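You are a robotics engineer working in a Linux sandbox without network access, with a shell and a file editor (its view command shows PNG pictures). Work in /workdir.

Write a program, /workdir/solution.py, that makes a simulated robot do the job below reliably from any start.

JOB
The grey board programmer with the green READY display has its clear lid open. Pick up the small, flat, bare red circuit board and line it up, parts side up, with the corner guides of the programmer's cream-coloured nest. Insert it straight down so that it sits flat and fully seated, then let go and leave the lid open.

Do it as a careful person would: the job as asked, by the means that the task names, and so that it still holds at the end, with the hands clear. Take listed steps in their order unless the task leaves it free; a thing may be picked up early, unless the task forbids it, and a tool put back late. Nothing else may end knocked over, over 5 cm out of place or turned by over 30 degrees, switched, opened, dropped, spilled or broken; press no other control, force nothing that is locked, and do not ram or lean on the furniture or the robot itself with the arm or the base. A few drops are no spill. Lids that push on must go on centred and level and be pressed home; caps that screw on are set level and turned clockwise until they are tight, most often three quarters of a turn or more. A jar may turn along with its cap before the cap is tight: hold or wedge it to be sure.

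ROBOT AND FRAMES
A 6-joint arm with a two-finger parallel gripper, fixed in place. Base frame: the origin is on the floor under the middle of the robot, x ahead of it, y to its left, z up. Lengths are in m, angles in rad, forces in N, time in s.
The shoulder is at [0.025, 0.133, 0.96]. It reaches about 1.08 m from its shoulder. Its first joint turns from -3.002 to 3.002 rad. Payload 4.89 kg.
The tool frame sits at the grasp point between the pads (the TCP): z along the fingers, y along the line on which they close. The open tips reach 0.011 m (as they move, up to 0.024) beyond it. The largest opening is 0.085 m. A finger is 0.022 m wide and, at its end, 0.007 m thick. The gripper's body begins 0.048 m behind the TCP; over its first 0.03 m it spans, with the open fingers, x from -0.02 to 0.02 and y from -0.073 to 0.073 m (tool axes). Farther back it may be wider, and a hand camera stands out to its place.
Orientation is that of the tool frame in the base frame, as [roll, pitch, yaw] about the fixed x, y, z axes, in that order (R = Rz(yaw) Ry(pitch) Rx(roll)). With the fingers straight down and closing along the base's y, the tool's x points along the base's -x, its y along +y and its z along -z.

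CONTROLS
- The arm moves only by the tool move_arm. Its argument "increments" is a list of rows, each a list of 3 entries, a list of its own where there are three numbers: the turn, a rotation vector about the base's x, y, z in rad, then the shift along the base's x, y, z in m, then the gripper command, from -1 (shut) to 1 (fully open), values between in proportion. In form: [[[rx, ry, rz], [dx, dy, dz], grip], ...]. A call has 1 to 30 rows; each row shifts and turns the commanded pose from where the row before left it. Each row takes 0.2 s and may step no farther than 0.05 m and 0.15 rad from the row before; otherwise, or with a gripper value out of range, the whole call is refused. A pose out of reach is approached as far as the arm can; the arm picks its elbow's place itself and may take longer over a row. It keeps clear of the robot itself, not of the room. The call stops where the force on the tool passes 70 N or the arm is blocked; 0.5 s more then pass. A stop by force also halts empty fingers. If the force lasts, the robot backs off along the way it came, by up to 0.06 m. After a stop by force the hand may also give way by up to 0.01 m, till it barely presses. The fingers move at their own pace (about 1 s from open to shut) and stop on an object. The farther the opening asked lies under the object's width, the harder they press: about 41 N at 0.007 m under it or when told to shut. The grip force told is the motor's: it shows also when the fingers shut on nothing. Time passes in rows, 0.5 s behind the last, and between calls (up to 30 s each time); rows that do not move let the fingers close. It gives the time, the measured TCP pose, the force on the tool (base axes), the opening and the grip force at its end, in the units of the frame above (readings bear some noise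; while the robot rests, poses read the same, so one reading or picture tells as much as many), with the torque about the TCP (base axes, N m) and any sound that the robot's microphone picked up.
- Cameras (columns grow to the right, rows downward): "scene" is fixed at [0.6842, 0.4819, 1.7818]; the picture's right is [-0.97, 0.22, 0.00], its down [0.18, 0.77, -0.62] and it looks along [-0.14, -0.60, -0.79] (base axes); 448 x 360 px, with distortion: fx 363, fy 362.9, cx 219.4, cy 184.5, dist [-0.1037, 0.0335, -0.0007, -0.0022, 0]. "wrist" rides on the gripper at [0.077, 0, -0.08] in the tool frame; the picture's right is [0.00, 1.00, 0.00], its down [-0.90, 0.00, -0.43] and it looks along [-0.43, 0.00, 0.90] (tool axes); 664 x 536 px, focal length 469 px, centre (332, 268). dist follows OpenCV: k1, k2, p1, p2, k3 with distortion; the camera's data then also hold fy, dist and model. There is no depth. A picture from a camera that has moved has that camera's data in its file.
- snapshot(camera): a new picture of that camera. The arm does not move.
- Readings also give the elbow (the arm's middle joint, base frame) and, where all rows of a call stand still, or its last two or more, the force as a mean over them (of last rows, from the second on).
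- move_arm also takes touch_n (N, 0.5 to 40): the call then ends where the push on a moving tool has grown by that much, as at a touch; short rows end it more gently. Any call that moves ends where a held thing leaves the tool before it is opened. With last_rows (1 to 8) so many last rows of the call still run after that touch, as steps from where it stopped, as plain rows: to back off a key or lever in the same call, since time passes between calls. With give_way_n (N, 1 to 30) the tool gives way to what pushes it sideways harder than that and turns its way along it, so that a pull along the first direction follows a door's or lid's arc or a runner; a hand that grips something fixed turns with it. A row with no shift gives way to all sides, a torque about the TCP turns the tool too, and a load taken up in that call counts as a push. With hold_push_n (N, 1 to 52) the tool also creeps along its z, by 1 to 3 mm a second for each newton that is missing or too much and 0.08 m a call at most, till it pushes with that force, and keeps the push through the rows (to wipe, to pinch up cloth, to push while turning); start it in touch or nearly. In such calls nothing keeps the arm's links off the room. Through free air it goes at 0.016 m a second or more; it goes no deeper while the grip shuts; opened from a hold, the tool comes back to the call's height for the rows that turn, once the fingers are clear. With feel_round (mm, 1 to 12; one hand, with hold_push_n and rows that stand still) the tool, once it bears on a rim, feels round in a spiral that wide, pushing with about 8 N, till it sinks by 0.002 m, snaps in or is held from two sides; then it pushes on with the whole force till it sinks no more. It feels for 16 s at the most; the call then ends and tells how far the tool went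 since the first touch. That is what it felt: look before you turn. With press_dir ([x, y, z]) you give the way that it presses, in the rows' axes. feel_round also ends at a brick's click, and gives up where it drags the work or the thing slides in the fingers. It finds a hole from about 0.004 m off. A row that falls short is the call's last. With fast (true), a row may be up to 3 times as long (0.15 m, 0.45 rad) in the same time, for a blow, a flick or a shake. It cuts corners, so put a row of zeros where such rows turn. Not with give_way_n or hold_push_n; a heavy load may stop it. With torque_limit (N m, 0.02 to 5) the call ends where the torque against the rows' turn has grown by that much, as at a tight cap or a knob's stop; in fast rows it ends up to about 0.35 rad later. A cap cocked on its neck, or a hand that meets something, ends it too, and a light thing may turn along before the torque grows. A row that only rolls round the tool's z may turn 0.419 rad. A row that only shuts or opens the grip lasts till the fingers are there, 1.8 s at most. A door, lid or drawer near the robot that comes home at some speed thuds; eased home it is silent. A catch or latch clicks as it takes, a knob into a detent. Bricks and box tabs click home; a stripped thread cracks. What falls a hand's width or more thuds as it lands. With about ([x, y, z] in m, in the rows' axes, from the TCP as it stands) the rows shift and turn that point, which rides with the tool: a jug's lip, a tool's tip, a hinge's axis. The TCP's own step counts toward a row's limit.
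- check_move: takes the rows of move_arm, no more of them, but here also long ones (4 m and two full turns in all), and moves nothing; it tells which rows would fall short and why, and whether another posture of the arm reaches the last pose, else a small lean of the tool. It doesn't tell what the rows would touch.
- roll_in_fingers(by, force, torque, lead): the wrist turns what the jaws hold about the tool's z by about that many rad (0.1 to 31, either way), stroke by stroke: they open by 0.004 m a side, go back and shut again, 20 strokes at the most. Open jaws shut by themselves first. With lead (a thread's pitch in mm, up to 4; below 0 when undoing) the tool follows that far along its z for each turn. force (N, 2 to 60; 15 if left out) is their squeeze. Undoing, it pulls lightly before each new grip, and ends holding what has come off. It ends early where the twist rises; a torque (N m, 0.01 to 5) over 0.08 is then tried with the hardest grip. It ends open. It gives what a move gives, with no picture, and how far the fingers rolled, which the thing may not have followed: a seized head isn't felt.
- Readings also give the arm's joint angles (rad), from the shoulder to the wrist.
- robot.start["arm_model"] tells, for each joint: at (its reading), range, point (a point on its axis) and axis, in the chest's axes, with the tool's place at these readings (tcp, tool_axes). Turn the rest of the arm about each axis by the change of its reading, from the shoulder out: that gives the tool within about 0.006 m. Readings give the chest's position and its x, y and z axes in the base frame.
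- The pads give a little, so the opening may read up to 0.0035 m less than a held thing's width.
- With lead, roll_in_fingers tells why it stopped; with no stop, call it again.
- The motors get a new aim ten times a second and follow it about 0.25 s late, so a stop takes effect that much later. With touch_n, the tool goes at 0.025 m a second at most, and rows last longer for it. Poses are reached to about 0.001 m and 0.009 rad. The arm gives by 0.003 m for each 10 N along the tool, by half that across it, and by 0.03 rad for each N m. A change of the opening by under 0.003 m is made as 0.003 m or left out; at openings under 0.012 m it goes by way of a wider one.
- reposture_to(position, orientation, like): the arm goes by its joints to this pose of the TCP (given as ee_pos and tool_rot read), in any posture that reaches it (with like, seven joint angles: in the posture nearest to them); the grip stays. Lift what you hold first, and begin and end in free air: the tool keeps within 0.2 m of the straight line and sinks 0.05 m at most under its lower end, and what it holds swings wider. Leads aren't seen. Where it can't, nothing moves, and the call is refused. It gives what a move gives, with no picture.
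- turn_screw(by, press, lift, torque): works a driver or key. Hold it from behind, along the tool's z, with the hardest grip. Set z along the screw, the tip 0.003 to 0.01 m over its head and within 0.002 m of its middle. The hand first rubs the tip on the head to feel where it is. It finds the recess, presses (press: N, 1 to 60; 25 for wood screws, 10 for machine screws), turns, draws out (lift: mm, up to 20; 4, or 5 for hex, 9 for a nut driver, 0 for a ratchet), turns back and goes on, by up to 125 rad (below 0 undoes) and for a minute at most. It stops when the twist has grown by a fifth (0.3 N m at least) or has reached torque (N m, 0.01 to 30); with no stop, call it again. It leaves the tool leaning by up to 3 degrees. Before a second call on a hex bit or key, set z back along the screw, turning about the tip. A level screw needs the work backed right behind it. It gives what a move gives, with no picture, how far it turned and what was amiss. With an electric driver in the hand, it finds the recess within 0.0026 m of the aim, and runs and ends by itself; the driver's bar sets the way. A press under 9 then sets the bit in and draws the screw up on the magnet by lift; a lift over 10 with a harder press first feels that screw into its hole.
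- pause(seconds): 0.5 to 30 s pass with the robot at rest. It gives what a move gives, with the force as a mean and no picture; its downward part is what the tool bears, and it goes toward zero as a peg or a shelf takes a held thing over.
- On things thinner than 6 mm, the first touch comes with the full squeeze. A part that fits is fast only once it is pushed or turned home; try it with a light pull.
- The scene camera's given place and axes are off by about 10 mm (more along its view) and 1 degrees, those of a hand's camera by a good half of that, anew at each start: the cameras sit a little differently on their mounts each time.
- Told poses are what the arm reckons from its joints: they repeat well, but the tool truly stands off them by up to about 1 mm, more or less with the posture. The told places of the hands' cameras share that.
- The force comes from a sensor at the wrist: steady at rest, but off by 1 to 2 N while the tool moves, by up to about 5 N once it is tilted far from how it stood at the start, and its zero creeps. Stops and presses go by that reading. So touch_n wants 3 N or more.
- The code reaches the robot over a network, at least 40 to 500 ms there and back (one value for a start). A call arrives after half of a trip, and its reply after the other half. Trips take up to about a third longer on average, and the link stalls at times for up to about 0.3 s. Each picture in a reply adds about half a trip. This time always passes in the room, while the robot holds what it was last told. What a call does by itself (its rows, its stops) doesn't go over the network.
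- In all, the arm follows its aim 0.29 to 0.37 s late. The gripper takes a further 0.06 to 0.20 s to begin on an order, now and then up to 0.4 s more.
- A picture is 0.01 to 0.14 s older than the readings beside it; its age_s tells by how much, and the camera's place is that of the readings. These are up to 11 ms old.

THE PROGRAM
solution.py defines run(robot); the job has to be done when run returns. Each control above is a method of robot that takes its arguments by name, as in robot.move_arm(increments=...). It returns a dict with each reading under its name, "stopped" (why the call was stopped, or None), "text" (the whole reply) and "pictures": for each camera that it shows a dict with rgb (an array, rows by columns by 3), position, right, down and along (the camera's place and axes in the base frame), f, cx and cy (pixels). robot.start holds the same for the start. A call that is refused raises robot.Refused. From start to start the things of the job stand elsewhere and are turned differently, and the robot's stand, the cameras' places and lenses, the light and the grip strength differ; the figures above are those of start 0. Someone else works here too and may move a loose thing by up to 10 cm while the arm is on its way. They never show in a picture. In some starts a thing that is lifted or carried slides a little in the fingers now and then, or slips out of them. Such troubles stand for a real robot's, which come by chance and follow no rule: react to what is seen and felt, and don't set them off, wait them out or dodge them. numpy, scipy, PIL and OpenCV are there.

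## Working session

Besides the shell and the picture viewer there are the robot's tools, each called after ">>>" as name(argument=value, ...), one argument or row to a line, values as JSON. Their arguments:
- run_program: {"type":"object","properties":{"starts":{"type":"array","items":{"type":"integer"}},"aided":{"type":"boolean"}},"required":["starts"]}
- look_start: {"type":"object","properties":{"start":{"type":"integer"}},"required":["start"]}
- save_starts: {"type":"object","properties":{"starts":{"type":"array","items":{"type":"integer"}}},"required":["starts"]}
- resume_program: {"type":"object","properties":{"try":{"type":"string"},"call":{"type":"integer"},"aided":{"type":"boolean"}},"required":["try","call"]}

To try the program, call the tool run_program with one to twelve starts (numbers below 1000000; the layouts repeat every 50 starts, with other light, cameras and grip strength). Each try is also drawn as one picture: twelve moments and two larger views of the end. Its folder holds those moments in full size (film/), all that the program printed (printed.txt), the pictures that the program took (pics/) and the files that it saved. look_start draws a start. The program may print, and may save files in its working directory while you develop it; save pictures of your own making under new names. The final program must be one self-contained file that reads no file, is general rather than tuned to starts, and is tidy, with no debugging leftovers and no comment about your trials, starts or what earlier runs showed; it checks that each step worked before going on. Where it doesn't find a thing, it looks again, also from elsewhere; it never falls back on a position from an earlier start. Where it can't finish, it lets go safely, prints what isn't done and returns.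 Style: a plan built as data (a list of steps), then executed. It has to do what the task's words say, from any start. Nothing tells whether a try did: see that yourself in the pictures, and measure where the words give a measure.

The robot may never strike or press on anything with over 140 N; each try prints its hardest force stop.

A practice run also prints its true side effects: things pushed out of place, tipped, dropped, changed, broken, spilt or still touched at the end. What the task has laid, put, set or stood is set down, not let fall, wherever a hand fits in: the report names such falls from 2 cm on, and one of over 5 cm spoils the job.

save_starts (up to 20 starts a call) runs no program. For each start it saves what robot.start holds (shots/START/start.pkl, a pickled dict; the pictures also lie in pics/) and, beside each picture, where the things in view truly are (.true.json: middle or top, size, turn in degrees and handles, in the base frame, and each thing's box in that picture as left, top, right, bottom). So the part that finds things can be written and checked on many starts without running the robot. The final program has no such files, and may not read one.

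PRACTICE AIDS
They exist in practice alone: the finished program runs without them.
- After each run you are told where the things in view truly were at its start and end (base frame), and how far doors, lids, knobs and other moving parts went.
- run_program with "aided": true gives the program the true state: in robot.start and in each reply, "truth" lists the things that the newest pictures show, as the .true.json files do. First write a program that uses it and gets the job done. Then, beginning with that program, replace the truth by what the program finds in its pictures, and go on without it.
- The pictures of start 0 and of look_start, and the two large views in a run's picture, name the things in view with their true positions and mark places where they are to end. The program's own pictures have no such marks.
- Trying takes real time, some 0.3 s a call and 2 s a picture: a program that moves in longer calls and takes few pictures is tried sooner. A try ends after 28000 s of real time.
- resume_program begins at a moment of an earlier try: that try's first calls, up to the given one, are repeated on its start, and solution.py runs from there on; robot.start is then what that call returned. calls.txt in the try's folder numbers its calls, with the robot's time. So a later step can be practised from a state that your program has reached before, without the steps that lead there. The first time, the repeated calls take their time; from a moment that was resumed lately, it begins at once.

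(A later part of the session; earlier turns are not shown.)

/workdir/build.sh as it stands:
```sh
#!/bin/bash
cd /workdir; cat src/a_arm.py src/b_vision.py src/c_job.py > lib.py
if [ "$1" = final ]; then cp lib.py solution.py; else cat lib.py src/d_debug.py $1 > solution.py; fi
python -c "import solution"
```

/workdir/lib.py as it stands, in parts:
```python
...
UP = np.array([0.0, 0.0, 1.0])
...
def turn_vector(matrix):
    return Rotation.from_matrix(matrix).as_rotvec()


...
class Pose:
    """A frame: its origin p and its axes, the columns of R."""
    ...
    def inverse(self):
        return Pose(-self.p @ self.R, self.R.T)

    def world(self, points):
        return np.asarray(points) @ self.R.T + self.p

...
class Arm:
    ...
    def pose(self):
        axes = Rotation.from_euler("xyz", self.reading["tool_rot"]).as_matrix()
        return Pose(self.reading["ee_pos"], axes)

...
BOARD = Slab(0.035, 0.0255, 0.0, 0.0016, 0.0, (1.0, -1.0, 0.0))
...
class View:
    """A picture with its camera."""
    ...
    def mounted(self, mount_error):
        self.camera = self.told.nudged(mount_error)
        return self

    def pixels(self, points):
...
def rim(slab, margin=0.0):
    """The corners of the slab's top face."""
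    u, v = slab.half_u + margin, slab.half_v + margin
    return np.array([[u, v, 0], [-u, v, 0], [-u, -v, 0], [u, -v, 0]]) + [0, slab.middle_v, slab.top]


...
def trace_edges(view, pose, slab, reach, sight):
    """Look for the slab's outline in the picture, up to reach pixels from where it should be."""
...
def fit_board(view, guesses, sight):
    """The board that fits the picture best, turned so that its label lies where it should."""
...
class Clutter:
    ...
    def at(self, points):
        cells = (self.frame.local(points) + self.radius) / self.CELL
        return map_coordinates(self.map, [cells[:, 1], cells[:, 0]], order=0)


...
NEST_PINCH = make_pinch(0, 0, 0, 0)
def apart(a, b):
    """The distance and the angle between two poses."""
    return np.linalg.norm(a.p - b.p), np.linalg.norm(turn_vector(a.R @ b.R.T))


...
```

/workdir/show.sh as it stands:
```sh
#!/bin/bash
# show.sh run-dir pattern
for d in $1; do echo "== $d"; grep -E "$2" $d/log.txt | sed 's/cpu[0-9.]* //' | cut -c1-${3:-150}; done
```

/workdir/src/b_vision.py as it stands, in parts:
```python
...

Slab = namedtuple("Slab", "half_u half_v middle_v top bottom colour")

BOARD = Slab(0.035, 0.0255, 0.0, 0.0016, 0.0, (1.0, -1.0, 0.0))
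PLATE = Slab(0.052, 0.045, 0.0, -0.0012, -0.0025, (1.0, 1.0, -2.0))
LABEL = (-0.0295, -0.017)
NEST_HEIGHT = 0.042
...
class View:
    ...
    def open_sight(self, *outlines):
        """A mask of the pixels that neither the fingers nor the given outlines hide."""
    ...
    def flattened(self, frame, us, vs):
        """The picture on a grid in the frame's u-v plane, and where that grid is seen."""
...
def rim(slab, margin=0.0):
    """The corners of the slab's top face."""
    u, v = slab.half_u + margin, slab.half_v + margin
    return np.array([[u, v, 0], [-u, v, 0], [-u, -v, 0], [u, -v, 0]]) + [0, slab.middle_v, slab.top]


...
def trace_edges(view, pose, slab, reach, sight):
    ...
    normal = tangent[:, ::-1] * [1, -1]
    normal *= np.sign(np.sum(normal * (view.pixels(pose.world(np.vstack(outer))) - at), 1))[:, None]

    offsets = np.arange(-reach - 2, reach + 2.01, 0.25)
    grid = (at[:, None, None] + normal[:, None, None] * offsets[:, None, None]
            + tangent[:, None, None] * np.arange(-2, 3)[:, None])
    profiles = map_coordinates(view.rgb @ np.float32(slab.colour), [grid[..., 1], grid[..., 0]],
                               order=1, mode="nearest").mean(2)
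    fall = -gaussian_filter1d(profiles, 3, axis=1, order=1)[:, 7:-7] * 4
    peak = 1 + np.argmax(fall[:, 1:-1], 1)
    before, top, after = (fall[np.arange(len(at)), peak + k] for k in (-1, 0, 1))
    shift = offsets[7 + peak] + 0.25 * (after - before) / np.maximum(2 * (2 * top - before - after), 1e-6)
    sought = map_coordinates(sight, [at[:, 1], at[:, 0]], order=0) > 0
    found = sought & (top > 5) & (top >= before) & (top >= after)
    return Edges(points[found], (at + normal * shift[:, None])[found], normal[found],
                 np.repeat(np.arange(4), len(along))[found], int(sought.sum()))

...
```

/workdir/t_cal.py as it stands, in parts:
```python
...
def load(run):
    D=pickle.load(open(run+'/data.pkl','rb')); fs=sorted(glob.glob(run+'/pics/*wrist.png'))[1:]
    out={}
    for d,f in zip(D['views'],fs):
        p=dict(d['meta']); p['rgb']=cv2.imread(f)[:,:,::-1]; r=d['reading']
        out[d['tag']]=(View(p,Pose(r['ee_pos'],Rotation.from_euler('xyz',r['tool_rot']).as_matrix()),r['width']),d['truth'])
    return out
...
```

>>> run_program(
  starts=[7,2,5,9],
)

```text
start 7: the program ran to its end; ended at 593 s after 330 calls; force stops 0; side effects: none; picture: runs/013_start7/film.png
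truly, at the start (base frame, m): circuit board middle [0.822, -0.064, 0.906], turned -34.0 degrees; programmer's nest top [0.747, -0.3, 0.942], turned -90.0 degrees
truly, at the end (base frame, m): circuit board middle [0.596, -0.196, 0.903], turned -90.0 degrees; programmer's nest top [0.746, -0.304, 0.942], turned -90.0 degrees; board test button middle [0.595, -0.167, 0.908], slid to -0.0 (shut 0.0, open 0.0); flash button middle [0.676, -0.346, 0.943], slid to -0.0 (shut 0.0, open 0.002); board programmer middle [0.734, -0.304, 0.927], turned -90.0 degrees; display lens middle [0.73, -0.08, 0.904], turned -90.0 degrees; programmer lid middle [0.82, -0.303, 1.008], turned to 105.0 degrees (shut 0.0, open 105.0); hand pump plunger middle [0.766, -0.46, 1.022], slid to -0.0 (shut 0.0, open 0.035); air proof tester middle [0.73, -0.5, 0.942], turned -90.0 degrees; antistatic tray middle [0.93, -0.365, 0.906], turned -90.0 degrees; steel pressure sensor middle [0.9, -0.495, 0.932], turned -90.0 degrees; white probe lead middle [0.795, 0.185, 0.905]
truly, parts that move: programmer lid turns from 0 (shut) to 105 (open) degrees: 105 at the start, 105 to 105 on the way, 105 at the end; hand pump plunger slides from 0 (shut) to 35 (open) mm: -0 at the start, -0 to -0 on the way, -0 at the end; flash button slides from 0 (shut) to 2 (open) mm: -0 at the start, -0 to -0 on the way, -0 at the end; red vent tap turns from 0 (shut) to 90 (open) degrees: 90 at the start, 90 to 90 on the way, 90 at the end; ribbed union nut turns from 0 (shut) to 360 (open) degrees: -0 at the start, -0 to -0 on the way, -0 at the end; board test button slides from 0 (shut) to 0 (open) mm: -0 at the start, -0 to -0 on the way, -0 at the end; right double base unit door turns from 0 (shut) to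 108 (open) degrees: 0 at the start, 0 to 0 on the way, 0 at the end
carry the board over the nest: practice drop
check the grip: this grip doesn't fit the nest, so the board is laid down for a new one
pinch the board: the board isn't where it was
carry the board over the nest: practice drop
carry the board over the nest: stopped in row 4: the held thing left the tool
pinch the board: a finger came down on something
pinch the board: a finger came down on something
pinch the board: the fingers didn't close on the board
pinch the board: the arm fell short of its aim
pinch the board: the board isn't seen in the fingers
   stopped in row 1: the held thing left the tool
check the grip: this grip doesn't fit the nest, so the board is laid down for a new one
check the grip: this grip doesn't fit the nest, so the board is laid down for a new one
check the grip: this grip doesn't fit the nest, so the board is laid down for a new one
check the grip: this grip doesn't fit the nest, so the board is laid down for a new one
check the grip: this grip doesn't fit the nest, so the board is laid down for a new one
check the grip: this grip doesn't fit the nest, so the board is laid down for a new one
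check the grip: this grip doesn't fit the nest, so the board is laid down for a new one
Not done: check the grip, carry the board over the nest, line it up with the guides, insert it, let go, check that it is seated, withdraw the hand

start 2: the program ran to its end; ended at 451 s after 275 calls; force stops 0; side effects: none; picture: runs/013_start2/film.png
truly, at the start (base frame, m): circuit board middle [0.849, -0.104, 0.906], turned -63.0 degrees; programmer's nest top [0.797, -0.3, 0.942], turned -90.0 degrees; probe lead plug middle [0.82, 0.171, 0.905], turned 76.0 degrees
truly, at the end (base frame, m): circuit board middle [0.797, -0.3, 0.945], turned -90.0 degrees; programmer's nest top [0.797, -0.3, 0.942], turned -90.0 degrees; probe lead plug middle [0.82, 0.171, 0.905], turned 76.0 degrees
truly, parts that move: programmer lid turns from 0 (shut) to 105 (open) degrees: 105 at the start, 105 to 105 on the way, 105 at the end; hand pump plunger slides from 0 (shut) to 35 (open) mm: -0 at the start, -0 to -0 on the way, -0 at the end; flash button slides from 0 (shut) to 2 (open) mm: -0 at the start, -0 to -0 on the way, -0 at the end; red vent tap turns from 0 (shut) to 90 (open) degrees: 90 at the start, 90 to 90 on the way, 90 at the end; ribbed union nut turns from 0 (shut) to 360 (open) degrees: -0 at the start, -0 to -0 on the way, -0 at the end; board test button slides from 0 (shut) to 0 (open) mm: -0 at the start, -0 to -0 on the way, -0 at the end
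carry the board over the nest: stopped in row 5: the held thing left the tool
check the grip: this grip doesn't fit the nest, so the board is laid down for a new one
   stopped in row 6: the held thing left the tool
check the grip: this grip doesn't fit the nest, so the board is laid down for a new one
carry the board over the nest: practice drop
pinch the board: the fingers didn't close on the board
check the grip: this grip doesn't fit the nest, so the board is laid down for a new one
carry the board over the nest: practice drop
pinch the board: the fingers didn't close on the board
   stopped in row 4: the held thing left the tool
pinch the board: the fingers didn't close on the board
check the grip: this grip doesn't fit the nest, so the board is laid down for a new one
carry the board over the nest: practice drop
check the grip: this grip doesn't fit the nest, so the board is laid down for a new one
   the board left the fingers
The board is seated in the nest and the lid is open.

start 5: the program ran to its end; ended at 553 s after 320 calls; force stops 0; side effects: none; picture: runs/013_start5/film.png
truly, at the start (base frame, m): circuit board middle [0.857, 0.052, 0.906], turned 27.0 degrees; programmer's nest top [0.847, -0.25, 0.942], turned -90.0 degrees
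truly, at the end (base frame, m): circuit board middle [0.849, -0.268, 0.945], turned -90.0 degrees; programmer's nest top [0.849, -0.268, 0.942], turned -90.0 degrees
truly, parts that move: programmer lid turns from 0 (shut) to 105 (open) degrees: 105 at the start, 105 to 105 on the way, 105 at the end; hand pump plunger slides from 0 (shut) to 35 (open) mm: -0 at the start, -0 to -0 on the way, -0 at the end; red vent tap turns from 0 (shut) to 90 (open) degrees: 90 at the start, 90 to 90 on the way, 90 at the end; flash button slides from 0 (shut) to 2 (open) mm: -0 at the start, -0 to -0 on the way, -0 at the end; board test button slides from 0 (shut) to 0 (open) mm: -0 at the start, -0 to -0 on the way, -0 at the end; ribbed union nut turns from 0 (shut) to 360 (open) degrees: -0 at the start, -0 to -0 on the way, -0 at the end
carry the board over the nest: practice drop
check the grip: this grip doesn't fit the nest, so the board is laid down for a new one
carry the board over the nest: practice drop
pinch the board: a finger came down on something
check the grip: this grip doesn't fit the nest, so the board is laid down for a new one
carry the board over the nest: practice drop
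carry the board over the nest: practice drop
check the grip: this grip doesn't fit the nest, so the board is laid down for a new one
line it up with the guides: the nest isn't where it was
check the grip: this grip doesn't fit the nest, so the board is laid down for a new one
line it up with the guides: the nest isn't where it was
The board is seated in the nest and the lid is open.

start 9: the program ran to its end; ended at 606 s after 317 calls; force stops 0; side effects: none; picture: runs/013_start9/film.png
truly, at the start (base frame, m): circuit board middle [0.866, -0.045, 0.906], turned 135.0 degrees; programmer's nest top [0.797, -0.25, 0.942], turned -90.0 degrees; probe lead plug middle [0.82, 0.221, 0.905], turned 76.0 degrees; white probe lead middle [0.846, 0.235, 0.905]
truly, at the end (base frame, m): circuit board middle [0.788, -0.185, 0.927], turned -90.0 degrees; programmer's nest top [0.81, -0.259, 0.942], turned -91.0 degrees; board test button middle [0.788, -0.163, 0.908], slid to -0.0 (shut 0.0, open 0.0); board programmer middle [0.798, -0.259, 0.927], turned -91.0 degrees; display lens middle [0.78, -0.03, 0.904], turned -90.0 degrees; programmer lid middle [0.884, -0.26, 1.008], turned to 105.0 degrees (shut 0.0, open 105.0); flash button middle [0.74, -0.301, 0.943], slid to -0.0 (shut 0.0, open 0.002); four-pin plug middle [0.917, 0.051, 0.905], turned 20.0 degrees; antistatic tray middle [0.98, -0.315, 0.906], turned -90.0 degrees; hand pump plunger middle [0.816, -0.41, 1.022], slid to -0.0 (shut 0.0, open 0.035); four-core sensor lead middle [0.968, 0.055, 0.908]; air proof tester middle [0.78, -0.45, 0.942], turned -90.0 degrees; brass port plug middle [0.816, -0.484, 0.96], turned -90.0 degrees; steel pressure sensor middle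 [0.95, -0.445, 0.932], turned -90.0 degrees; red vent tap middle [0.772, -0.492, 0.953], turned to 90.0 degrees (shut 0.0, open 90.0); steel pressure sensor middle [0.95, -0.49, 0.932], turned -90.0 degrees
truly, parts that move: programmer lid turns from 0 (shut) to 105 (open) degrees: 105 at the start, 105 to 105 on the way, 105 at the end; hand pump plunger slides from 0 (shut) to 35 (open) mm: -0 at the start, -0 to -0 on the way, -0 at the end; red vent tap turns from 0 (shut) to 90 (open) degrees: 90 at the start, 90 to 90 on the way, 90 at the end; flash button slides from 0 (shut) to 2 (open) mm: -0 at the start, -0 to -0 on the way, -0 at the end; board test button slides from 0 (shut) to 0 (open) mm: -0 at the start, -0 to -0 on the way, -0 at the end
carry the board over the nest: practice drop
check the grip: this grip doesn't fit the nest, so the board is laid down for a new one
carry the board over the nest: practice drop
check the grip: this grip doesn't fit the nest, so the board is laid down for a new one
carry the board over the nest: practice drop
pinch the board: a finger came down on something
pinch the board: a finger came down on something
pinch the board: a finger came down on something
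pinch the board: the board isn't seen in the fingers
   stopped in row 5: the held thing left the tool
pinch the board: something is in the hand's way
pinch the board: the fingers didn't close on the board
pinch the board: a finger came down on something
check the grip: this grip doesn't fit the nest, so the board is laid down for a new one
   stopped in row 6: the held thing left the tool
check the grip: this grip doesn't fit the nest, so the board is laid down for a new one
carry the board over the nest: practice drop
pinch the board: a finger came down on something
pinch the board: a finger came down on something
Not done: pinch the board, check the grip, carry the board over the nest, line it up with the guides, insert it, let go, check that it is seated, withdraw the hand
```

```bash
cd /workdir && ./show.sh "runs/013_start7 runs/013_start5" "DROP|nest frame|choose_pinch|pinch_board FAILED|check_hold|STOP|touched True|choose_spot|measure_|grip_fits FAILED" 120 | grep -v "check_grip_fits FAILED"
```

```text
== runs/013_start7
26s measure_nest [ 747.6 -299.4  941.2] r[  0.    0.  -89.9] mount [-6.2  1.2  5.1] [0.1 0.3 0. ]
   in nest frame [-235.8   74.3  -37.4] r[ 0.1  1.4 56.6]
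32s choose_pinch [0. 0. 0.] r[0. 0. 0.] cost 0.00
   feel [ -0.3   0.2 -15.4] touched True went [ -0.5   0.3 -12.7] z 0.9163
52s check_hold [-0.3 -0.5  0.4] r[-0.7 -0.6  0.1] w 0.0696 g 23.6
DROP at u=-25
   in nest frame [-22.7   0.9   3.2] r[0.2 9.8 0.1]
64s choose_pinch [-0.  33.8 -5.6] r[ 37.6  37.6 -84.2] cost 3.53
85s check_hold [ -0.1  -7.7 -22.5] r[ 37.5  37.7 -83.6] w 0.0509 g 29.0
85s choose_spot [-100. -150.  -42.] r[0. 0. 0.]
   feel [ -0.  -0. -21.] touched True went [  0.4  -0.2 -12.4] z 0.9218
   in nest frame [ -99.8 -149.2  -43.4] r[ 0.   0.  -0.4]
105s choose_pinch [0. 0. 0.] r[0. 0. 0.] cost 0.00
115s pinch_board FAILED the board isn't where it was | tool [ 598.  -199.5  925.3] w 0.0768
   in nest frame [-182.7 -163.8  -43.5] r[-0.   0.   0.6]
125s choose_pinch [0. 0. 0.] r[0. 0. 0.] cost 0.00
   feel [ -0.    0.  -15.4] touched True went [  0.    0.  -11.8] z 0.9137
144s check_hold [-0.3  0.2 -0.1] r[-0.4 -0.2  0.2] w 0.0696 g 23.5
DROP at u=-27
   in nest frame [-25.3  -0.5   2.2] r[ 0.1  7.7 -0.1]
156s choose_pinch [0. 0. 0.] r[0. 0. 0.] cost 0.00
   feel [  0.    2.1 -15.3] touched True went [-0.3  0.9 -9.8] z 0.9607
173s check_hold [-0.6  0.1 -2. ] r[ 0.8 -0.9 -0.4] w 0.0696 g 22.8
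   STOP stopped in row 4: the held thing left the tool; the commanded pose is now the measured one [0.7468, -0.1971, 0.9
   in nest frame [-72.6   1.5 -19. ] r[ -0.2 -51.1  -0.7]
180s choose_pinch [  0.  -26.   -4.2] r[ 0.  0. 90.] cost 1.85
   feel [  0.   -0.  -14.4] touched True went [ 0.   0.5 -9.6] z 0.9595
205s pinch_board FAILED a finger came down on something | tool [ 743.  -227.1  959.5] w 0.0589
   in nest frame [-73.3   1.7 -19.1] r[ -0.4 -50.8  -1.1]
214s choose_pinch [  0.  -34.   -5.5] r[ 6.3 -6.3 89.8] cost 2.13
242s pinch_board FAILED a finger came down on something | tool [ 744.1 -232.4  967. ] w 0.0589
   in nest frame [-73.    1.6 -19.4] r[ -0.4 -50.8  -1.3]
251s choose_pinch [  0.  -26.   -4.2] r[  0.   0. -90.] cost 1.85
   feel [  0.   -0.  -14.4] touched True went [  0.3   1.  -11.3] z 0.9572
271s pinch_board FAILED the fingers didn't close on the board | tool [ 748.1 -226.9  958.5] w 0.0435
   in nest frame [-68.9  -0.7 -18.6] r[ -0.1 -50.9  -0.4]
281s choose_pinch [  0.  -30.9  -6.4] r[ 12.6  12.6 -89.4] cost 2.41
290s pinch_board FAILED the arm fell short of its aim | tool [ 741.8 -232.9 1087.7] w 0.0584
   in nest frame [-68.9  -0.4 -19.2] r[ -0.1 -50.9  -0.4]
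297s choose_pinch [ -2.5 -20.9  -6.4] r[-13.6 -12.  -96.2] cost 2.89
   feel [ -1.3  -0.1 -14.4] touched True went [ -1.2   0.5 -11.9] z 0.9535
320s check_hold FAILED the board isn't seen in the fingers | tool [ 748.7 -226.7  965.1] w 0.052
320s pinch_board FAILED the board isn't seen in the fingers | tool [ 748.7 -226.7  965.1] w 0.052
320s choose_spot [-100. -150.  -42.] r[0. 0. 0.]
   STOP stopped in row 1: the held thing left the tool; the commanded pose is now the measured one [0.7487, -0.2268, 0.9
   in nest frame [-68.8   4.5 -19.6] r[ -0.  -50.8  -0.4]
330s choose_pinch [  0.  -18.   -5.5] r[-6.3  6.3 89.8] cost 2.13
   feel [  0.   -0.  -14.4] touched True went [ -0.1   0.2 -11.5] z 0.9519
349s check_hold [ -0.2 -14.4  -8.9] r[ 6.5 -6.8 89.9] w 0.0509 g 29.2
349s choose_spot [-100. -150.  -42.] r[0. 0. 0.]
   feel [ -0.  -0. -21.] touched True went [  0.1   0.  -14. ] z 0.9231
   in nest frame [ -99.6 -148.8  -43.4] r[-0.  -0.  -0.1]
368s choose_pinch [0. 0. 0.] r[  -0.   -0. -180.] cost 1.00
   feel [  0.   -0.  -15.4] touched True went [ -0.7   0.5 -12.7] z 0.9135
391s check_hold [-0.3 -0.2 -0.1] r[  -0.1    1.4 -179.8] w 0.0696 g 0.6
391s choose_spot [-100. -150.  -42.] r[0. 0. 0.]
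   feel [ -0.  -0. -21.] touched True went [ -0.1  -0.1 -14. ] z 0.9165
   in nest frame [-101.2 -148.4  -43.1] r[-0.1  0.1 -0. ]
411s choose_pinch [ 9. -0.  0.] r[0. 0. 0.] cost 1.23
   feel [ -0.    0.  -15.4] touched True went [  0.1   0.5 -12.4] z 0.9136
430s check_hold [-0.4  9.6 -0.7] r[-0.1  0.5  0.5] w 0.0696 g 23.4
430s choose_spot [-100. -150.  -42.] r[0. 0. 0.]
   feel [ -0.  -0. -21.] touched True went [  0.5  -0.6 -14.7] z 0.9165
   in nest frame [-100.8 -152.1  -43.4] r[-0.   0.1 -0.6]
446s choose_pinch [9. 0. 0.] r[  -0.   -0. -180.] cost 1.23
   feel [  0.    0.  -15.4] touched True went [ -0.1  -0.2 -12.3] z 0.9136
468s check_hold [-0.3 -9.2  0.2] r[  0.1  -1.1 180. ] w 0.0696 g 23.2
468s choose_spot [-100. -150.  -42.] r[0. 0. 0.]
   feel [ -0.  -0. -21.] touched True went [ -0.3   0.3 -13.6] z 0.9163
   in nest frame [-102.  -150.2  -43.2] r[-0.1 -0.  -0.1]
487s choose_pinch [-9.  0.  0.] r[0. 0. 0.] cost 1.23
   feel [  0.   -0.  -15.4] touched True went [ -0.4  -0.1 -12. ] z 0.9136
505s check_hold [-0.2 -9.2  0. ] r[-0.4 -0.3  0.1] w 0.0696 g 23.2
505s choose_spot [-100. -150.  -42.] r[0. 0. 0.]
   feel [ -0.  -0. -21.] touched True went [  0.   -0.1 -14.4] z 0.9162
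   in nest frame [-101.9 -151.1  -43.5] r[0.  0.1 0.3]
521s choose_pinch [-9. -0.  0.] r[  -0.   -0. -180.] cost 1.23
   feel [ -0.    0.  -15.4] touched True went [ -0.1   0.  -12.4] z 0.9135
544s check_hold [-0.3  9.2 -0.4] r[   0.1    1.7 -179.9] w 0.0696 g 23.4
544s choose_spot [-100. -150.  -42.] r[0. 0. 0.]
   feel [ -0.  -0. -21.] touched True went [  0.   -0.2 -14.8] z 0.9163
   in nest frame [-103.4 -148.6  -43.4] r[-0.   0.1  0.2]
563s choose_pinch [18. -0.  0.] r[0. 0. 0.] cost 1.45
   feel [ -0.    0.  -15.4] touched True went [  0.1  -0.4 -12.5] z 0.9135
581s check_hold [-0.3 17.8 -0.2] r[ 0.4 -0.2  0.1] w 0.0691 g 23.4
581s choose_spot [-100. -150.  -42.] r[0. 0. 0.]
   feel [ -0.  -0. -21.] touched True went [ -0.1  -0.1 -14.6] z 0.9164
== runs/013_start5
27s measure_nest [ 848.  -249.1  940.9] r[  0.   0. -90.] mount [ 1.9  6.5 -5.4] [ 0.5 -0.3  0.1]
   in nest frame [-301.9    8.8  -37. ] r[ -1.5   0.4 117.1]
31s choose_pinch [0. 0. 0.] r[0. 0. 0.] cost 0.00
   feel [ -0.3  -0.1 -15.4] touched True went [  0.5   0.1 -12.1] z 0.9174
52s check_hold [-1.   0.3 -0.7] r[ 0.5 -0.4  0.2] w 0.0697 g 26.3
DROP at u=-93
   in nest frame [-97.1 -11.2 -45.2] r[ 0.4  0.1 -0.6]
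65s choose_pinch [ 0.   0.  -4.2] r[  0.   0. -90.] cost 1.20
   feel [  0.1  -0.  -14.4] touched True went [  0.    0.1 -12.8] z 0.9187
94s check_hold [-1.  -1.6 -4.4] r[ -0.4  -0.3 -90.2] w 0.0508 g 33.1
94s choose_spot [-100. -150.  -42.] r[0. 0. 0.]
   feel [ -0.  -0. -21.] touched True went [  0.1  -0.1 -13.7] z 0.9208
   in nest frame [-102.  -146.8  -44.2] r[ 0.2 -0.   0.2]
114s choose_pinch [0. 0. 0.] r[0. 0. 0.] cost 0.00
   feel [  0.   -0.  -15.4] touched True went [  0.2  -0.1 -12.4] z 0.9137
132s check_hold [-1.  -0.4 -1. ] r[-0.4 -0.  -0. ] w 0.0697 g 25.7
DROP at u=-74
   in nest frame [-68.3 -10.9 -19.1] r[  0.3 -51.2  -0.8]
143s choose_pinch [-0.  26.  -4.2] r[  0.   0. -90.] cost 1.85
   feel [  0.2  -0.  -14.4] touched True went [ 0.3  0.1 -7.5] z 0.9207
160s pinch_board FAILED a finger came down on something | tool [ 834.8 -150.1  920.7] w 0.0583
   in nest frame [-68.4 -10.  -19.6] r[  0.3 -51.   -0.8]
170s choose_pinch [  0.  -34.   -5.5] r[ 6.3 -6.3 89.8] cost 2.13
   feel [  0.1  -0.  -14.4] touched True went [ -0.1   0.2 -12.8] z 0.9589
201s check_hold [ -1.5 -30.3   0.3] r[-9.1  6.9 88.7] w 0.0513 g 33.6
201s choose_spot [-100. -150.  -42.] r[0. 0. 0.]
   feel [ -0.  -0. -21.] touched True went [ -0.1  -0.7 -12.4] z 0.9227
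   in nest frame [-101.6 -150.7  -44. ] r[0.1 0.1 0. ]
219s choose_pinch [0. 0. 0.] r[0. 0. 0.] cost 0.00
   feel [ -0.    0.  -15.4] touched True went [ -0.5  -0.6 -11.9] z 0.9136
237s check_hold [-0.9  0.3 -1.1] r[0.2 0.3 0.3] w 0.0697 g 26.1
DROP at u=-30
   in nest frame [-30.8  -0.4   3.3] r[0.8 0.4 0.3]
249s choose_pinch [0. 0. 0.] r[0. 0. 0.] cost 0.00
267s check_hold [-1.3 -0.6  1.6] r[ 0.7 -0.9 -0.4] w 0.0691 g 25.0
DROP at u=-21
   in nest frame [-21.1  -1.1   2.6] r[-1.8  8.3  0.6]
277s choose_pinch [-0.  30.7 -6.5] r[ 31.4  31.4 -86. ] cost 3.25
298s check_hold [ -0.7 -10.7 -19.3] r[ 31.5  30.8 -85.3] w 0.0508 g 33.2
298s choose_spot [-100. -150.  -42.] r[0. 0. 0.]
   feel [ -0.  -0. -21.] touched True went [  0.    0.  -11.5] z 0.9231
   in nest frame [-104.  -147.4  -43.9] r[ 0.1 -0.   0. ]
318s choose_pinch [0. 0. 0.] r[0. 0. 0.] cost 0.00
   feel [  0.   -0.  -15.4] touched True went [ -0.2   0.1 -12.2] z 0.9138
337s check_hold [-1.2  0.  -1.3] r[ 0.4 -0.4 -0.6] w 0.0697 g 25.6
341s check_hold [-1.  -0.6 -0.5] r[ 0.1  0.1 -0.2] w 0.0697 g 25.6
344s check_hold [-1.3 -0.2 -1.2] r[ 1.3 -0.6 -0.4] w 0.0697 g 25.4
344s measure_gap FAILED the nest isn't where it was | tool [ 848.2 -249.3  970.7] w 0.0697
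344s choose_spot [-100. -150.  -42.] r[0. 0. 0.]
   feel [ -0.  -0. -21.] touched True went [  0.   -0.1 -14.1] z 0.9169
388s measure_nest [ 850.  -253.8  941.3] r[ -0.   -0.  -90.3] mount [ 2.   7.3 -5.9] [ 0.7 -0.4 -0.2]
   in nest frame [-104.5 -151.9  -44.1] r[-0.1 -0.   0.8]
392s choose_pinch [0. 0. 0.] r[  -0.   -0. -180.] cost 1.00
   feel [  0.   -0.  -15.4] touched True went [  0.2  -0.3 -11.6] z 0.9139
414s check_hold [-1.2  0.2 -0.6] r[ -0.8  -1.3 179.9] w 0.0697 g 28.4
414s choose_spot [-200. -175.  -42.] r[0. 0. 0.]
   feel [ -0.  -0. -21.] touched True went [  0.4  -0.1 -14.3] z 0.9165
   in nest frame [-202.9 -171.9  -43.9] r[-0.  -0.1  0.3]
434s choose_pinch [0. 0. 0.] r[0. 0. 0.] cost 0.00
   feel [  0.   -0.  -15.4] touched True went [  0.3  -0.1 -11.5] z 0.9145
454s check_hold [-1.1  0.  -0.3] r[-0.5 -0.1  0.2] w 0.0697 g 26.0
458s check_hold [-1.1 -0.4 -0. ] r[-0.2 -0.2  0.2] w 0.0697 g 25.7
461s check_hold [-0.9 -0.2 -0.4] r[0.8 0.3 0.6] w 0.0697 g 26.0
461s measure_gap FAILED the nest isn't where it was | tool [ 849.6 -253.3  969.3] w 0.0697
461s choose_spot [  -0. -175.  -42.] r[0. 0. 0.]
   feel [ -0.  -0. -21.] touched True went [  0.    0.1 -13.3] z 0.9165
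504s measure_nest [ 850.  -267.1  940.8] r[  0.    0.  -89.9] mount [ 1.3  6.3 -5.7] [ 0.5 -0.3 -0.1]
   in nest frame [ -15.4 -173.9  -43.7] r[ 0.5  0.1 -0.9]
508s choose_pinch [0. 0. 0.] r[0. 0. 0.] cost 0.00
   feel [  0.    0.  -15.4] touched True went [  0.1   0.1 -11.9] z 0.9138
526s check_hold [-0.5 -0.5 -0.8] r[-0.5  0.2  0.2] w 0.0697 g 25.4
530s check_hold [-0.5 -0.7 -0.9] r[-0.2 -0.   0.1] w 0.0697 g 25.8
533s check_hold [-0.8 -0.5 -1.2] r[ 0.7 -0.3 -0.2] w 0.0697 g 25.7
533s measure_gap [-3.   1.4 12. ] r[ 0.5 -0.3 -0.3] F [-0.4, 0.8, -1.5] z 0.9705
534s check_hold [-0.8 -0.5 -1.3] r[ 0.8 -0.3 -0.2] w 0.0697 g 26.0
534s measure_gap [-0.   0.1 13.4] r[ 0.8 -0.3 -0.2] F [-0.2, 0.7, -0.4] z 0.9719
   feel [ -0.  -0. -18.] touched True went [  0.   -0.2 -13.2] z 0.9587
540s check_hold [-0.7 -0.5 -0.7] r[-0.8  0.3  0.2] w 0.0697 g 26.4
540s measure_gap [0.1 0.2 0.6] r[-0.6  0.2  0.1] F [-0.8, 0.7, 1.4] z 0.9586
```

```bash
cd /workdir && ./show.sh "runs/013_start2 runs/013_start9" "DROP|nest frame|choose_pinch|pinch_board FAILED|check_hold|STOP|measure_" 120
```

```text
== runs/013_start2
28s measure_nest [ 798.1 -299.7  941.3] r[  0.    0.  -89.7] mount [-1.8 -1.2  1.2] [0.4 0.3 0. ]
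   in nest frame [-196.    52.3  -38.5] r[ 0.4  0.5 27.3]
32s choose_pinch [0. 0. 0.] r[0. 0. 0.] cost 0.00
51s check_hold [0.2 0.8 0.5] r[-0.7 -1.5 -0. ] w 0.0696 g 35.3
   STOP stopped in row 5: the held thing left the tool; the commanded pose is now the measured one [0.8142, -0.1635, 0.9
   in nest frame [-137.2   41.   -40.8] r[-0.8  4.5 17.3]
59s choose_pinch [-0.  13.  -4.2] r[ 0.  0. 90.] cost 1.52
78s check_hold [ 0.3 13.  -4.3] r[ 0.1  0.4 90. ] w 0.0512 g 35.7
   STOP stopped in row 6: the held thing left the tool; the commanded pose is now the measured one [0.7379, -0.1694, 0.9
   in nest frame [-121.   -14.7  -41.1] r[ 3.5  1.5 11.9]
91s choose_pinch [ 0.   0.  -4.2] r[  0.   0. -90.] cost 1.20
113s check_hold [ 0.4  1.1 -3.9] r[  0.8  -0.7 -89.9] w 0.0508 g 35.7
   in nest frame [ -96.8 -148.6  -44.1] r[ 0.3 -0.6  0. ]
133s choose_pinch [0. 0. 0.] r[0. 0. 0.] cost 0.00
153s check_hold [ 0.2  0.2 -0.4] r[-1.1  0.3  0.3] w 0.0696 g 35.9
DROP at u=-25
   in nest frame [-23.    0.4   2.8] r[ 0.6  9.9 -0.4]
165s choose_pinch [0. 0. 0.] r[0. 0. 0.] cost 0.00
181s pinch_board FAILED the fingers didn't close on the board | tool [ 797.4 -278.7  964.6] w 0.0664
   in nest frame [-24.5   0.3   2.2] r[ 0.4  7.4 -0.1]
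187s choose_pinch [ 9. -0.  0.] r[0. 0. 0.] cost 1.23
205s check_hold [-1.3  8.7 -3.3] r[ 0.7 -3.   0.2] w 0.0668 g 21.3
   in nest frame [ -96.6 -149.3  -44.5] r[ 0.3 -0.4 -0.3]
223s choose_pinch [0. 0. 0.] r[0. 0. 0.] cost 0.00
242s check_hold [ 0.3  0.4 -0.3] r[-0.9 -0.1 -0. ] w 0.0692 g 36.0
DROP at u=-29
   in nest frame [-28.1   0.5   1.8] r[0.9 8.4 0.3]
254s choose_pinch [-9.  0.  0.] r[0. 0. 0.] cost 1.23
270s pinch_board FAILED the fingers didn't close on the board | tool [ 807.8 -272.4  967.3] w 0.062
   STOP stopped in row 4: the held thing left the tool; the commanded pose is now the measured one [0.807, -0.2727, 0.99
   in nest frame [-26.2   0.3   2.3] r[ 0.4  7.8 -0.2]
275s choose_pinch [0. 0. 0.] r[0. 0. 0.] cost 0.00
291s pinch_board FAILED the fingers didn't close on the board | tool [ 797.4 -275.8  963.7] w 0.0664
   in nest frame [-26.3   0.4   2.4] r[0.5 7.8 0.2]
298s choose_pinch [-6.1 -0.  -2.4] r[  25.1    0.  -178.2] cost 1.56
319s check_hold [ 0.1 10.9 -2.3] r[  0.  -25.1 178. ] w 0.0696 g 35.2
   in nest frame [ -96.8 -147.9  -44.7] r[ 0.5 -0.2  0.3]
341s choose_pinch [0. 0. 0.] r[0. 0. 0.] cost 0.00
360s check_hold [ 0.3  0.1 -0.4] r[-1.2  0.1  0.1] w 0.0696 g 35.7
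DROP at u=-29
   in nest frame [-27.2   1.7   1.7] r[0.9 8.3 0.7]
372s choose_pinch [18. -0.  0.] r[0. 0. 0.] cost 1.45
390s check_hold [ 0.  17.9 -1.7] r[1.7 0.3 0.5] w 0.0696 g 35.7
   STOP stopped in row 3: the held thing left the tool; the commanded pose is now the measured one [0.6324, -0.2019, 0.9
   in nest frame [-104.8 -142.2  -43.9] r[ 0.1 -0.3 -7.6]
404s choose_pinch [0. 0. 0.] r[0. 0. 0.] cost 0.00
423s check_hold [ 0.3  0.3 -0.1] r[-0.7 -0.5  0. ] w 0.0692 g 36.1
428s check_hold [ 0.2 -0.3  0.2] r[ 0.  -0.2  0.1] w 0.0692 g 35.6
430s check_hold [ 0.2  0.5 -0.8] r[ 1.9 -0.1  0.1] w 0.0692 g 36.8
430s measure_gap [ 0.3  0.8 11.8] r[ 2.   0.3 -0.1] F [0.0, 0.6, -1.0] z 0.9704
432s check_hold [ 0.1  0.6 -0.8] r[ 2.1 -0.3  0. ] w 0.0692 g 36.2
432s measure_gap [-0.2  0.2 13.4] r[ 0.1 -0.6 -0.2] F [-0.4, 0.4, -0.8] z 0.9718
437s check_hold [-0.   0.5 -0.3] r[-0.1 -0.2  0.2] w 0.0692 g 35.9
437s measure_gap [-0.2  0.2  0.7] r[-2.1 -0.3 -0. ] F [-0.1, 0.5, 2.0] z 0.9586
== runs/013_start9
27s measure_nest [ 798.3 -249.8  942.9] r[  0.   0. -90.] mount [-6.6 -2.4 -9.1] [ 0.2 -1.   0.5]
   in nest frame [-204.7   68.8  -38.5] r[  -0.7    1.  -134.9]
32s choose_pinch [0. 0. 0.] r[0. 0. 0.] cost 0.00
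54s check_hold [-0.7  0.6  0.7] r[ 0.8 -0.7 -0.5] w 0.0691 g 27.7
DROP at u=-94
   in nest frame [-102.4  -17.7  -43.9] r[-0.3  0.   3.7]
69s choose_pinch [ 0.  -8.  -5.5] r[  6.3   6.3 -89.8] cost 1.48
90s check_hold [-0.4 10.  -3.5] r[  8.1   7.4 -90.1] w 0.0508 g 34.5
   in nest frame [ -97.1 -147.7  -44.4] r[-0.2  0.1  0.2]
110s choose_pinch [0. 0. 0.] r[0. 0. 0.] cost 0.00
129s check_hold [-0.3  0.6  0.6] r[-0.3 -0.   0.3] w 0.0691 g 28.2
DROP at u=-85
   in nest frame [-72.6  -1.  -20.3] r[  0.3 -51.1  -0.2]
140s choose_pinch [  0.  -34.   -5.5] r[ 6.3 -6.3 89.8] cost 2.13
171s check_hold [ -0.4 -35.2   0.8] r[-7.7  8.3 89.6] w 0.0508 g 34.9
   in nest frame [ -98.2 -148.2  -44.4] r[-0.1  0.1  0.1]
189s choose_pinch [0. 0. 0.] r[0. 0. 0.] cost 0.00
207s check_hold [-0.3 -0.6  0.6] r[-0.3  0.1  0.2] w 0.0695 g 27.1
DROP at u=-86
   in nest frame [-72.9  13.6 -21.2] r[  0.  -51.   -0.7]
218s choose_pinch [-0.  34.  -5.5] r[ -6.3  -6.3 -89.8] cost 2.13
233s pinch_board FAILED a finger came down on something | tool [ 809.8 -138.   922. ] w 0.0583
   in nest frame [-73.   13.4 -20.6] r[ -0.  -50.9  -0.6]
242s choose_pinch [-0.  30.9 -6.4] r[-12.6  12.6  89.4] cost 2.41
258s pinch_board FAILED a finger came down on something | tool [ 809.6 -140.1  922.5] w 0.0583
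   in nest frame [-72.9  13.6 -20.5] r[ -0.  -50.9  -0.7]
267s choose_pinch [-0.  26.  -4.2] r[  0.   0. -90.] cost 1.85
285s pinch_board FAILED a finger came down on something | tool [ 809.4 -144.5  920.9] w 0.0583
   in nest frame [-72.9  13.4 -20.6] r[ -0.1 -50.9  -0.6]
294s choose_pinch [  0.  -34.   -5.5] r[ 6.3 -6.3 89.8] cost 2.13
326s check_hold FAILED the board isn't seen in the fingers | tool [ 814.6 -183.1  979. ] w 0.0511
326s pinch_board FAILED the board isn't seen in the fingers | tool [ 814.6 -183.1  979. ] w 0.0511
   STOP stopped in row 5: the held thing left the tool; the commanded pose is now the measured one [0.7269, -0.1869, 0.9
   in nest frame [-73.3  -5.  -20. ] r[ -0.3 -50.9  -1.3]
338s choose_pinch [  0.  -34.   -5.5] r[  6.3   6.3 -89.8] cost 2.13
357s pinch_board FAILED something is in the hand's way | tool [ 793.5 -137.2  921.8] w 0.0587
   in nest frame [-73.1  -4.7 -21.1] r[ -0.2 -50.9  -1.3]
366s choose_pinch [  0.  -26.   -4.2] r[ 0.  0. 90.] cost 1.85
385s pinch_board FAILED the fingers didn't close on the board | tool [ 792.5 -177.3  962.7] w 0.0407
   in nest frame [-72.5  -9.9 -20.6] r[  0.3 -51.   -0.1]
395s choose_pinch [  0.  -34.   -5.5] r[ 6.3 -6.3 89.8] cost 2.13
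425s pinch_board FAILED a finger came down on something | tool [ 784.  -184.2  967.7] w 0.0583
   in nest frame [-72.3  -9.8 -20.8] r[  0.3 -51.   -0.1]
434s choose_pinch [  0.  -21.   -5.5] r[  6.3   6.3 -89.8] cost 1.80
466s check_hold [-0.1 24.6 -3.5] r[  6.1   6.8 -90.2] w 0.0511 g 27.9
   STOP stopped in row 6: the held thing left the tool; the commanded pose is now the measured one [0.6687, -0.1722, 0.9
   in nest frame [-98.9 -68.4 -43.5] r[-0.5  0.3  0.7]
480s choose_pinch [ 0.   0.  -4.2] r[  0.   0. -90.] cost 1.20
513s check_hold [-0.4  4.5 -3.1] r[ -0.5  -0.3 -89.9] w 0.0508 g 35.1
   in nest frame [ -96.7 -148.6  -44.6] r[-0.2  0.1 -0.1]
532s choose_pinch [0. 0. 0.] r[0. 0. 0.] cost 0.00
551s check_hold [-0.3 -0.1  0.5] r[-0.   0.1  0.3] w 0.0691 g 27.3
DROP at u=-68
   in nest frame [-64.   -8.1 -21.4] r[  0.4 -51.   -0.5]
562s choose_pinch [-0.  34.  -5.5] r[ -6.3  -6.3 -89.8] cost 2.13
577s pinch_board FAILED a finger came down on something | tool [ 787.7 -146.7  922. ] w 0.0583
   in nest frame [-64.3  -7.5 -21.1] r[  0.1 -50.8  -0.5]
586s choose_pinch [-0.  26.  -4.2] r[  0.   0. -90.] cost 1.85
604s pinch_board FAILED a finger came down on something | tool [ 788.1 -152.7  921. ] w 0.0583
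```

```bash
cd /workdir && cat > t_log.py <<'EOF'
import pickle,glob,sys
import lib
from lib import *
np.set_printoptions(suppress=True,linewidth=200,precision=1)
def views(run):
    D=pickle.load(open(run+'/views.pkl','rb')); fs=sorted(glob.glob(run+'/pics/*wrist.png'))[1:]
    log=open(run+'/log.txt').read().split('\n')
    for i,(d,f) in enumerate(zip(D,fs)):
        def make(d=d,f=f):
            R=d['told'][1]
            v=View(dict(rgb=cv2.imread(f)[:,:,::-1],right=R[:,0],down=R[:,1],along=R[:,2],position=d['told'][0],f=d['focal'][0],fy=d['focal'][1],cx=d['centre'][0]+.5,cy=d['centre'][1]+.5,dist=d['dist']),Pose(*d['tool']),d['opening'])
            return v.mounted(d['mount'])
        P=lambda k: d[k] and Pose(*d[k])
        yield dict(i=i,f=f,make=make,nest=P('nest'),held=P('held'),board=P('board'),next=log[d['line']+1] if d['line']+1<len(log) else '',t=d['t'])
def ps(P): return f"{np.round(P.p*1e3,1)} r{np.round(np.degrees(turn_vector(P.R)),1)}"
EOF
cat > t_hold.py <<'EOF'
from t_log import *
runs=glob.glob('runs/012_*')+glob.glob('runs/013_*')
for colour in ((1,-1,0),(.7,-1,0),(.5,-1,0),(.6,-.6,-.6),(.4,-1,0)):
    lib.BOARD=lib.BOARD._replace(colour=colour); groups=[]; fails=0
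    for run in runs:
        g=[]
        for e in views(run):
            if e['held'] is None or apart(e['held'],NEST_PINCH.tool.inverse())[1]>.06:
                if len(g)>1: groups.append(np.array(g))
                g=[]; continue
            v=e['make'](); b=fit_board(v,[v.tool@e['held']],np.ones(v.rgb.shape[:2],np.uint8))
            if b is None: fails+=1; continue
            h=NEST_PINCH.tool@v.tool.inverse()@b.pose; g.append(np.r_[h.p*1e3,np.degrees(turn_vector(h.R))])
    dev=np.vstack([g[1:]-g[0] for g in groups])
    print(colour,fails,len(dev),'mean',np.round(dev.mean(0)*100),'sd',np.round(dev.std(0)*100),'max',np.round(abs(dev).max(0)*100),'first',np.round(np.mean([g[0] for g in groups],0)*100))
EOF
python t_hold.py
```

```text
(1, -1, 0) 0 29 mean [  7.  15. -20.  66.  33.  25.] sd [23. 39. 44. 80. 45. 36.] max [ 63. 102. 114. 279. 150. 120.] first [-28.  -4. -39.  24. -35. -17.]
(0.7, -1, 0) 0 29 mean [ 4. 18. -7. 32. 21. 15.] sd [22. 41. 46. 83. 46. 31.] max [ 72. 121. 118. 249. 161. 114.] first [-35. -13. -44.  63. -47. -26.]
(0.5, -1, 0) 0 29 mean [-9. 17. -5. 46. -5. -0.] sd [ 21.  52.  43. 128.  39.  28.] max [ 64. 195. 136. 451.  82.  73.] first [-30. -21. -37.  65. -31. -11.]
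(0.6, -0.6, -0.6) 0 29 mean [ 14. -19.  38.   3. -22. -16.] sd [ 72. 118. 155. 175.  52.  39.] max [216. 344. 493. 450. 104.  90.] first [-52.  17. -90. 108. -19.  -1.]
(0.4, -1, 0) 0 29 mean [ 37. -88. 129. -59.  -2.   1.] sd [ 78. 160. 211. 190.  46.  37.] max [214. 433. 525. 450. 103.  87.] first [ -71.   62. -144.  154.  -19.   -1.]
```

```bash
cd /workdir && cat > t_draw.py <<'EOF'
from t_log import *
def draw(v,pose,slab,sight,k=3):
    e=trace_edges(v,pose,slab,3,sight); at=v.pixels(pose.world(rim(slab)))
    x0,y0=np.maximum(at.min(0)-12,0).astype(int); x1,y1=(at.max(0)+12).astype(int)
    im=cv2.resize(v.rgb[y0:y1,x0:x1,::-1].astype(np.uint8),None,fx=k,fy=k,interpolation=cv2.INTER_CUBIC)
    f=lambda p:tuple(((p-[x0,y0]+.5)*k).astype(int))
    for p in e.pixels: cv2.circle(im,f(p),1,(0,255,0),-1)
    for p in v.pixels(pose.world(e.points)): cv2.circle(im,f(p),0,(255,255,0),-1)
    return im
if __name__=='__main__':
    E=[e for e in views('runs/013_start2') if e['held'] is not None][-4:]
    ims=[]
    for e in (E[0],E[1]):
        v=e['make'](); s=np.ones(v.rgb.shape[:2],np.uint8); b=fit_board(v,[v.tool@e['held']],s); print(ps(NEST_PINCH.tool@v.tool.inverse()@b.pose))
        ims.append(cv2.resize(draw(v,b.pose,BOARD,s),(1050,600)))
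    cv2.imwrite('pics/t.png',np.vstack(ims))
EOF
python t_draw.py
```

```text
[ 0.2 -0.3  0.2] r[ 0.  -0.2  0.1]
[ 0.2  0.5 -0.8] r[ 1.9 -0.1  0.1]
```

View /workdir/pics/t.png

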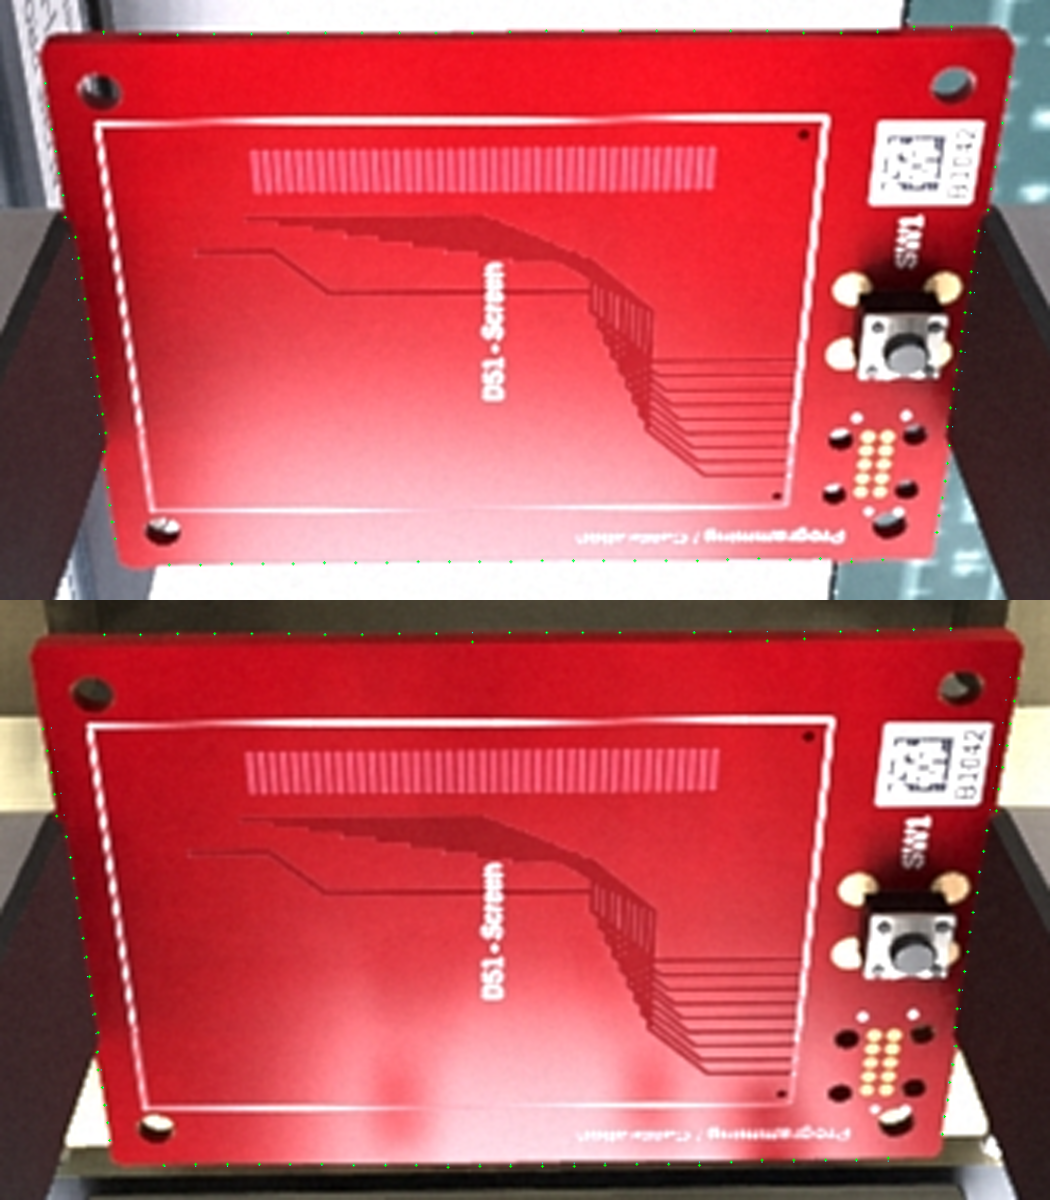

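```bash
cd /workdir && python - <<'EOF'
s=open('src/b_vision.py').read()
s=s.replace('''Slab = namedtuple("Slab", "half_u half_v middle_v top bottom colour")

BOARD = Slab(0.035, 0.0255, 0.0, 0.0016, 0.0, (1.0, -1.0, 0.0))
PLATE = Slab(0.052, 0.045, 0.0, -0.0012, -0.0025, (1.0, 1.0, -2.0))
''','''# A rectangle to look for: its colour steps down outwards (order 1), or it is a thin line (order 2).
Slab = namedtuple("Slab", "half_u half_v middle_u top bottom colour order")

BOARD = Slab(0.035, 0.0255, 0.0, 0.0016, 0.0, (1.0, -1.0, 0.0), 1)
PRINTED_FRAME = Slab(0.0272, 0.0185, 0.0037, 0.0016, 0.0016, (0.0, 1.0, 0.0), 2)
PLATE = Slab(0.052, 0.045, 0.0, -0.0012, -0.0025, (1.0, 1.0, -2.0), 1)
''')
s=s.replace("+ [0, slab.middle_v, slab.top]","+ [slab.middle_u, 0, slab.top]")
s=s.replace("fall = -gaussian_filter1d(profiles, 3, axis=1, order=1)[:, 7:-7] * 4","fall = -gaussian_filter1d(profiles, 3, axis=1, order=slab.order)[:, 7:-7] * 4 ** slab.order")
open('src/b_vision.py','w').write(s)
EOF
./build.sh; cat > t_frame.py <<'EOF'
from t_log import *
from scipy.signal import find_peaks
runs=glob.glob('runs/012_*')+glob.glob('runs/013_*')
us=np.arange(-38,38,.1)*1e-3; vs=np.arange(-29,29,.1)*1e-3; acc=[]; R=[]
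for run in runs:
    for e in views(run):
        if 'follow_board cpu' not in e['next'] and 'check_seated' not in e['next']: continue
        v=e['make'](); b=fit_board(v,[e['nest'] if 'seated' in e['next'] else e['board']],v.open_sight())
        if b is None or b.pose.tilt>.03: continue
        im,seen=v.flattened(b.pose@Pose(UP*.0016),us,vs); acc.append(im)
        g=im[...,1]
        pu=np.median(g[150:400],0); pv=np.median(g[:,200:640],1)
        f=lambda p,x,c: (lambda m: x[m][np.argmax(-gaussian_filter1d(p,3,order=2)[m])])(abs(x-c)<.002)*1e3
        R.append([f(pu,us,-.0235),f(pu,us,.031),f(pv,vs,-.0185),f(pv,vs,.0185)])
R=np.array(R); print(len(R),np.median(R,0),R.mean(0)*100,R.std(0)*100)
cv2.imwrite('pics/t.png',np.median(acc,0)[::-1,:,::-1])
EOF
python t_frame.py
```

```text
90 [-22.   31.7 -19.3  19.1] [-2198.1  3162.7 -1928.7  1910.3] [36.6 32.8 19.2 12.5][ WARN:0@17.156] global loadsave.cpp:1063 imwrite_ Unsupported depth image for selected encoder is fallbacked to CV_8U.
```

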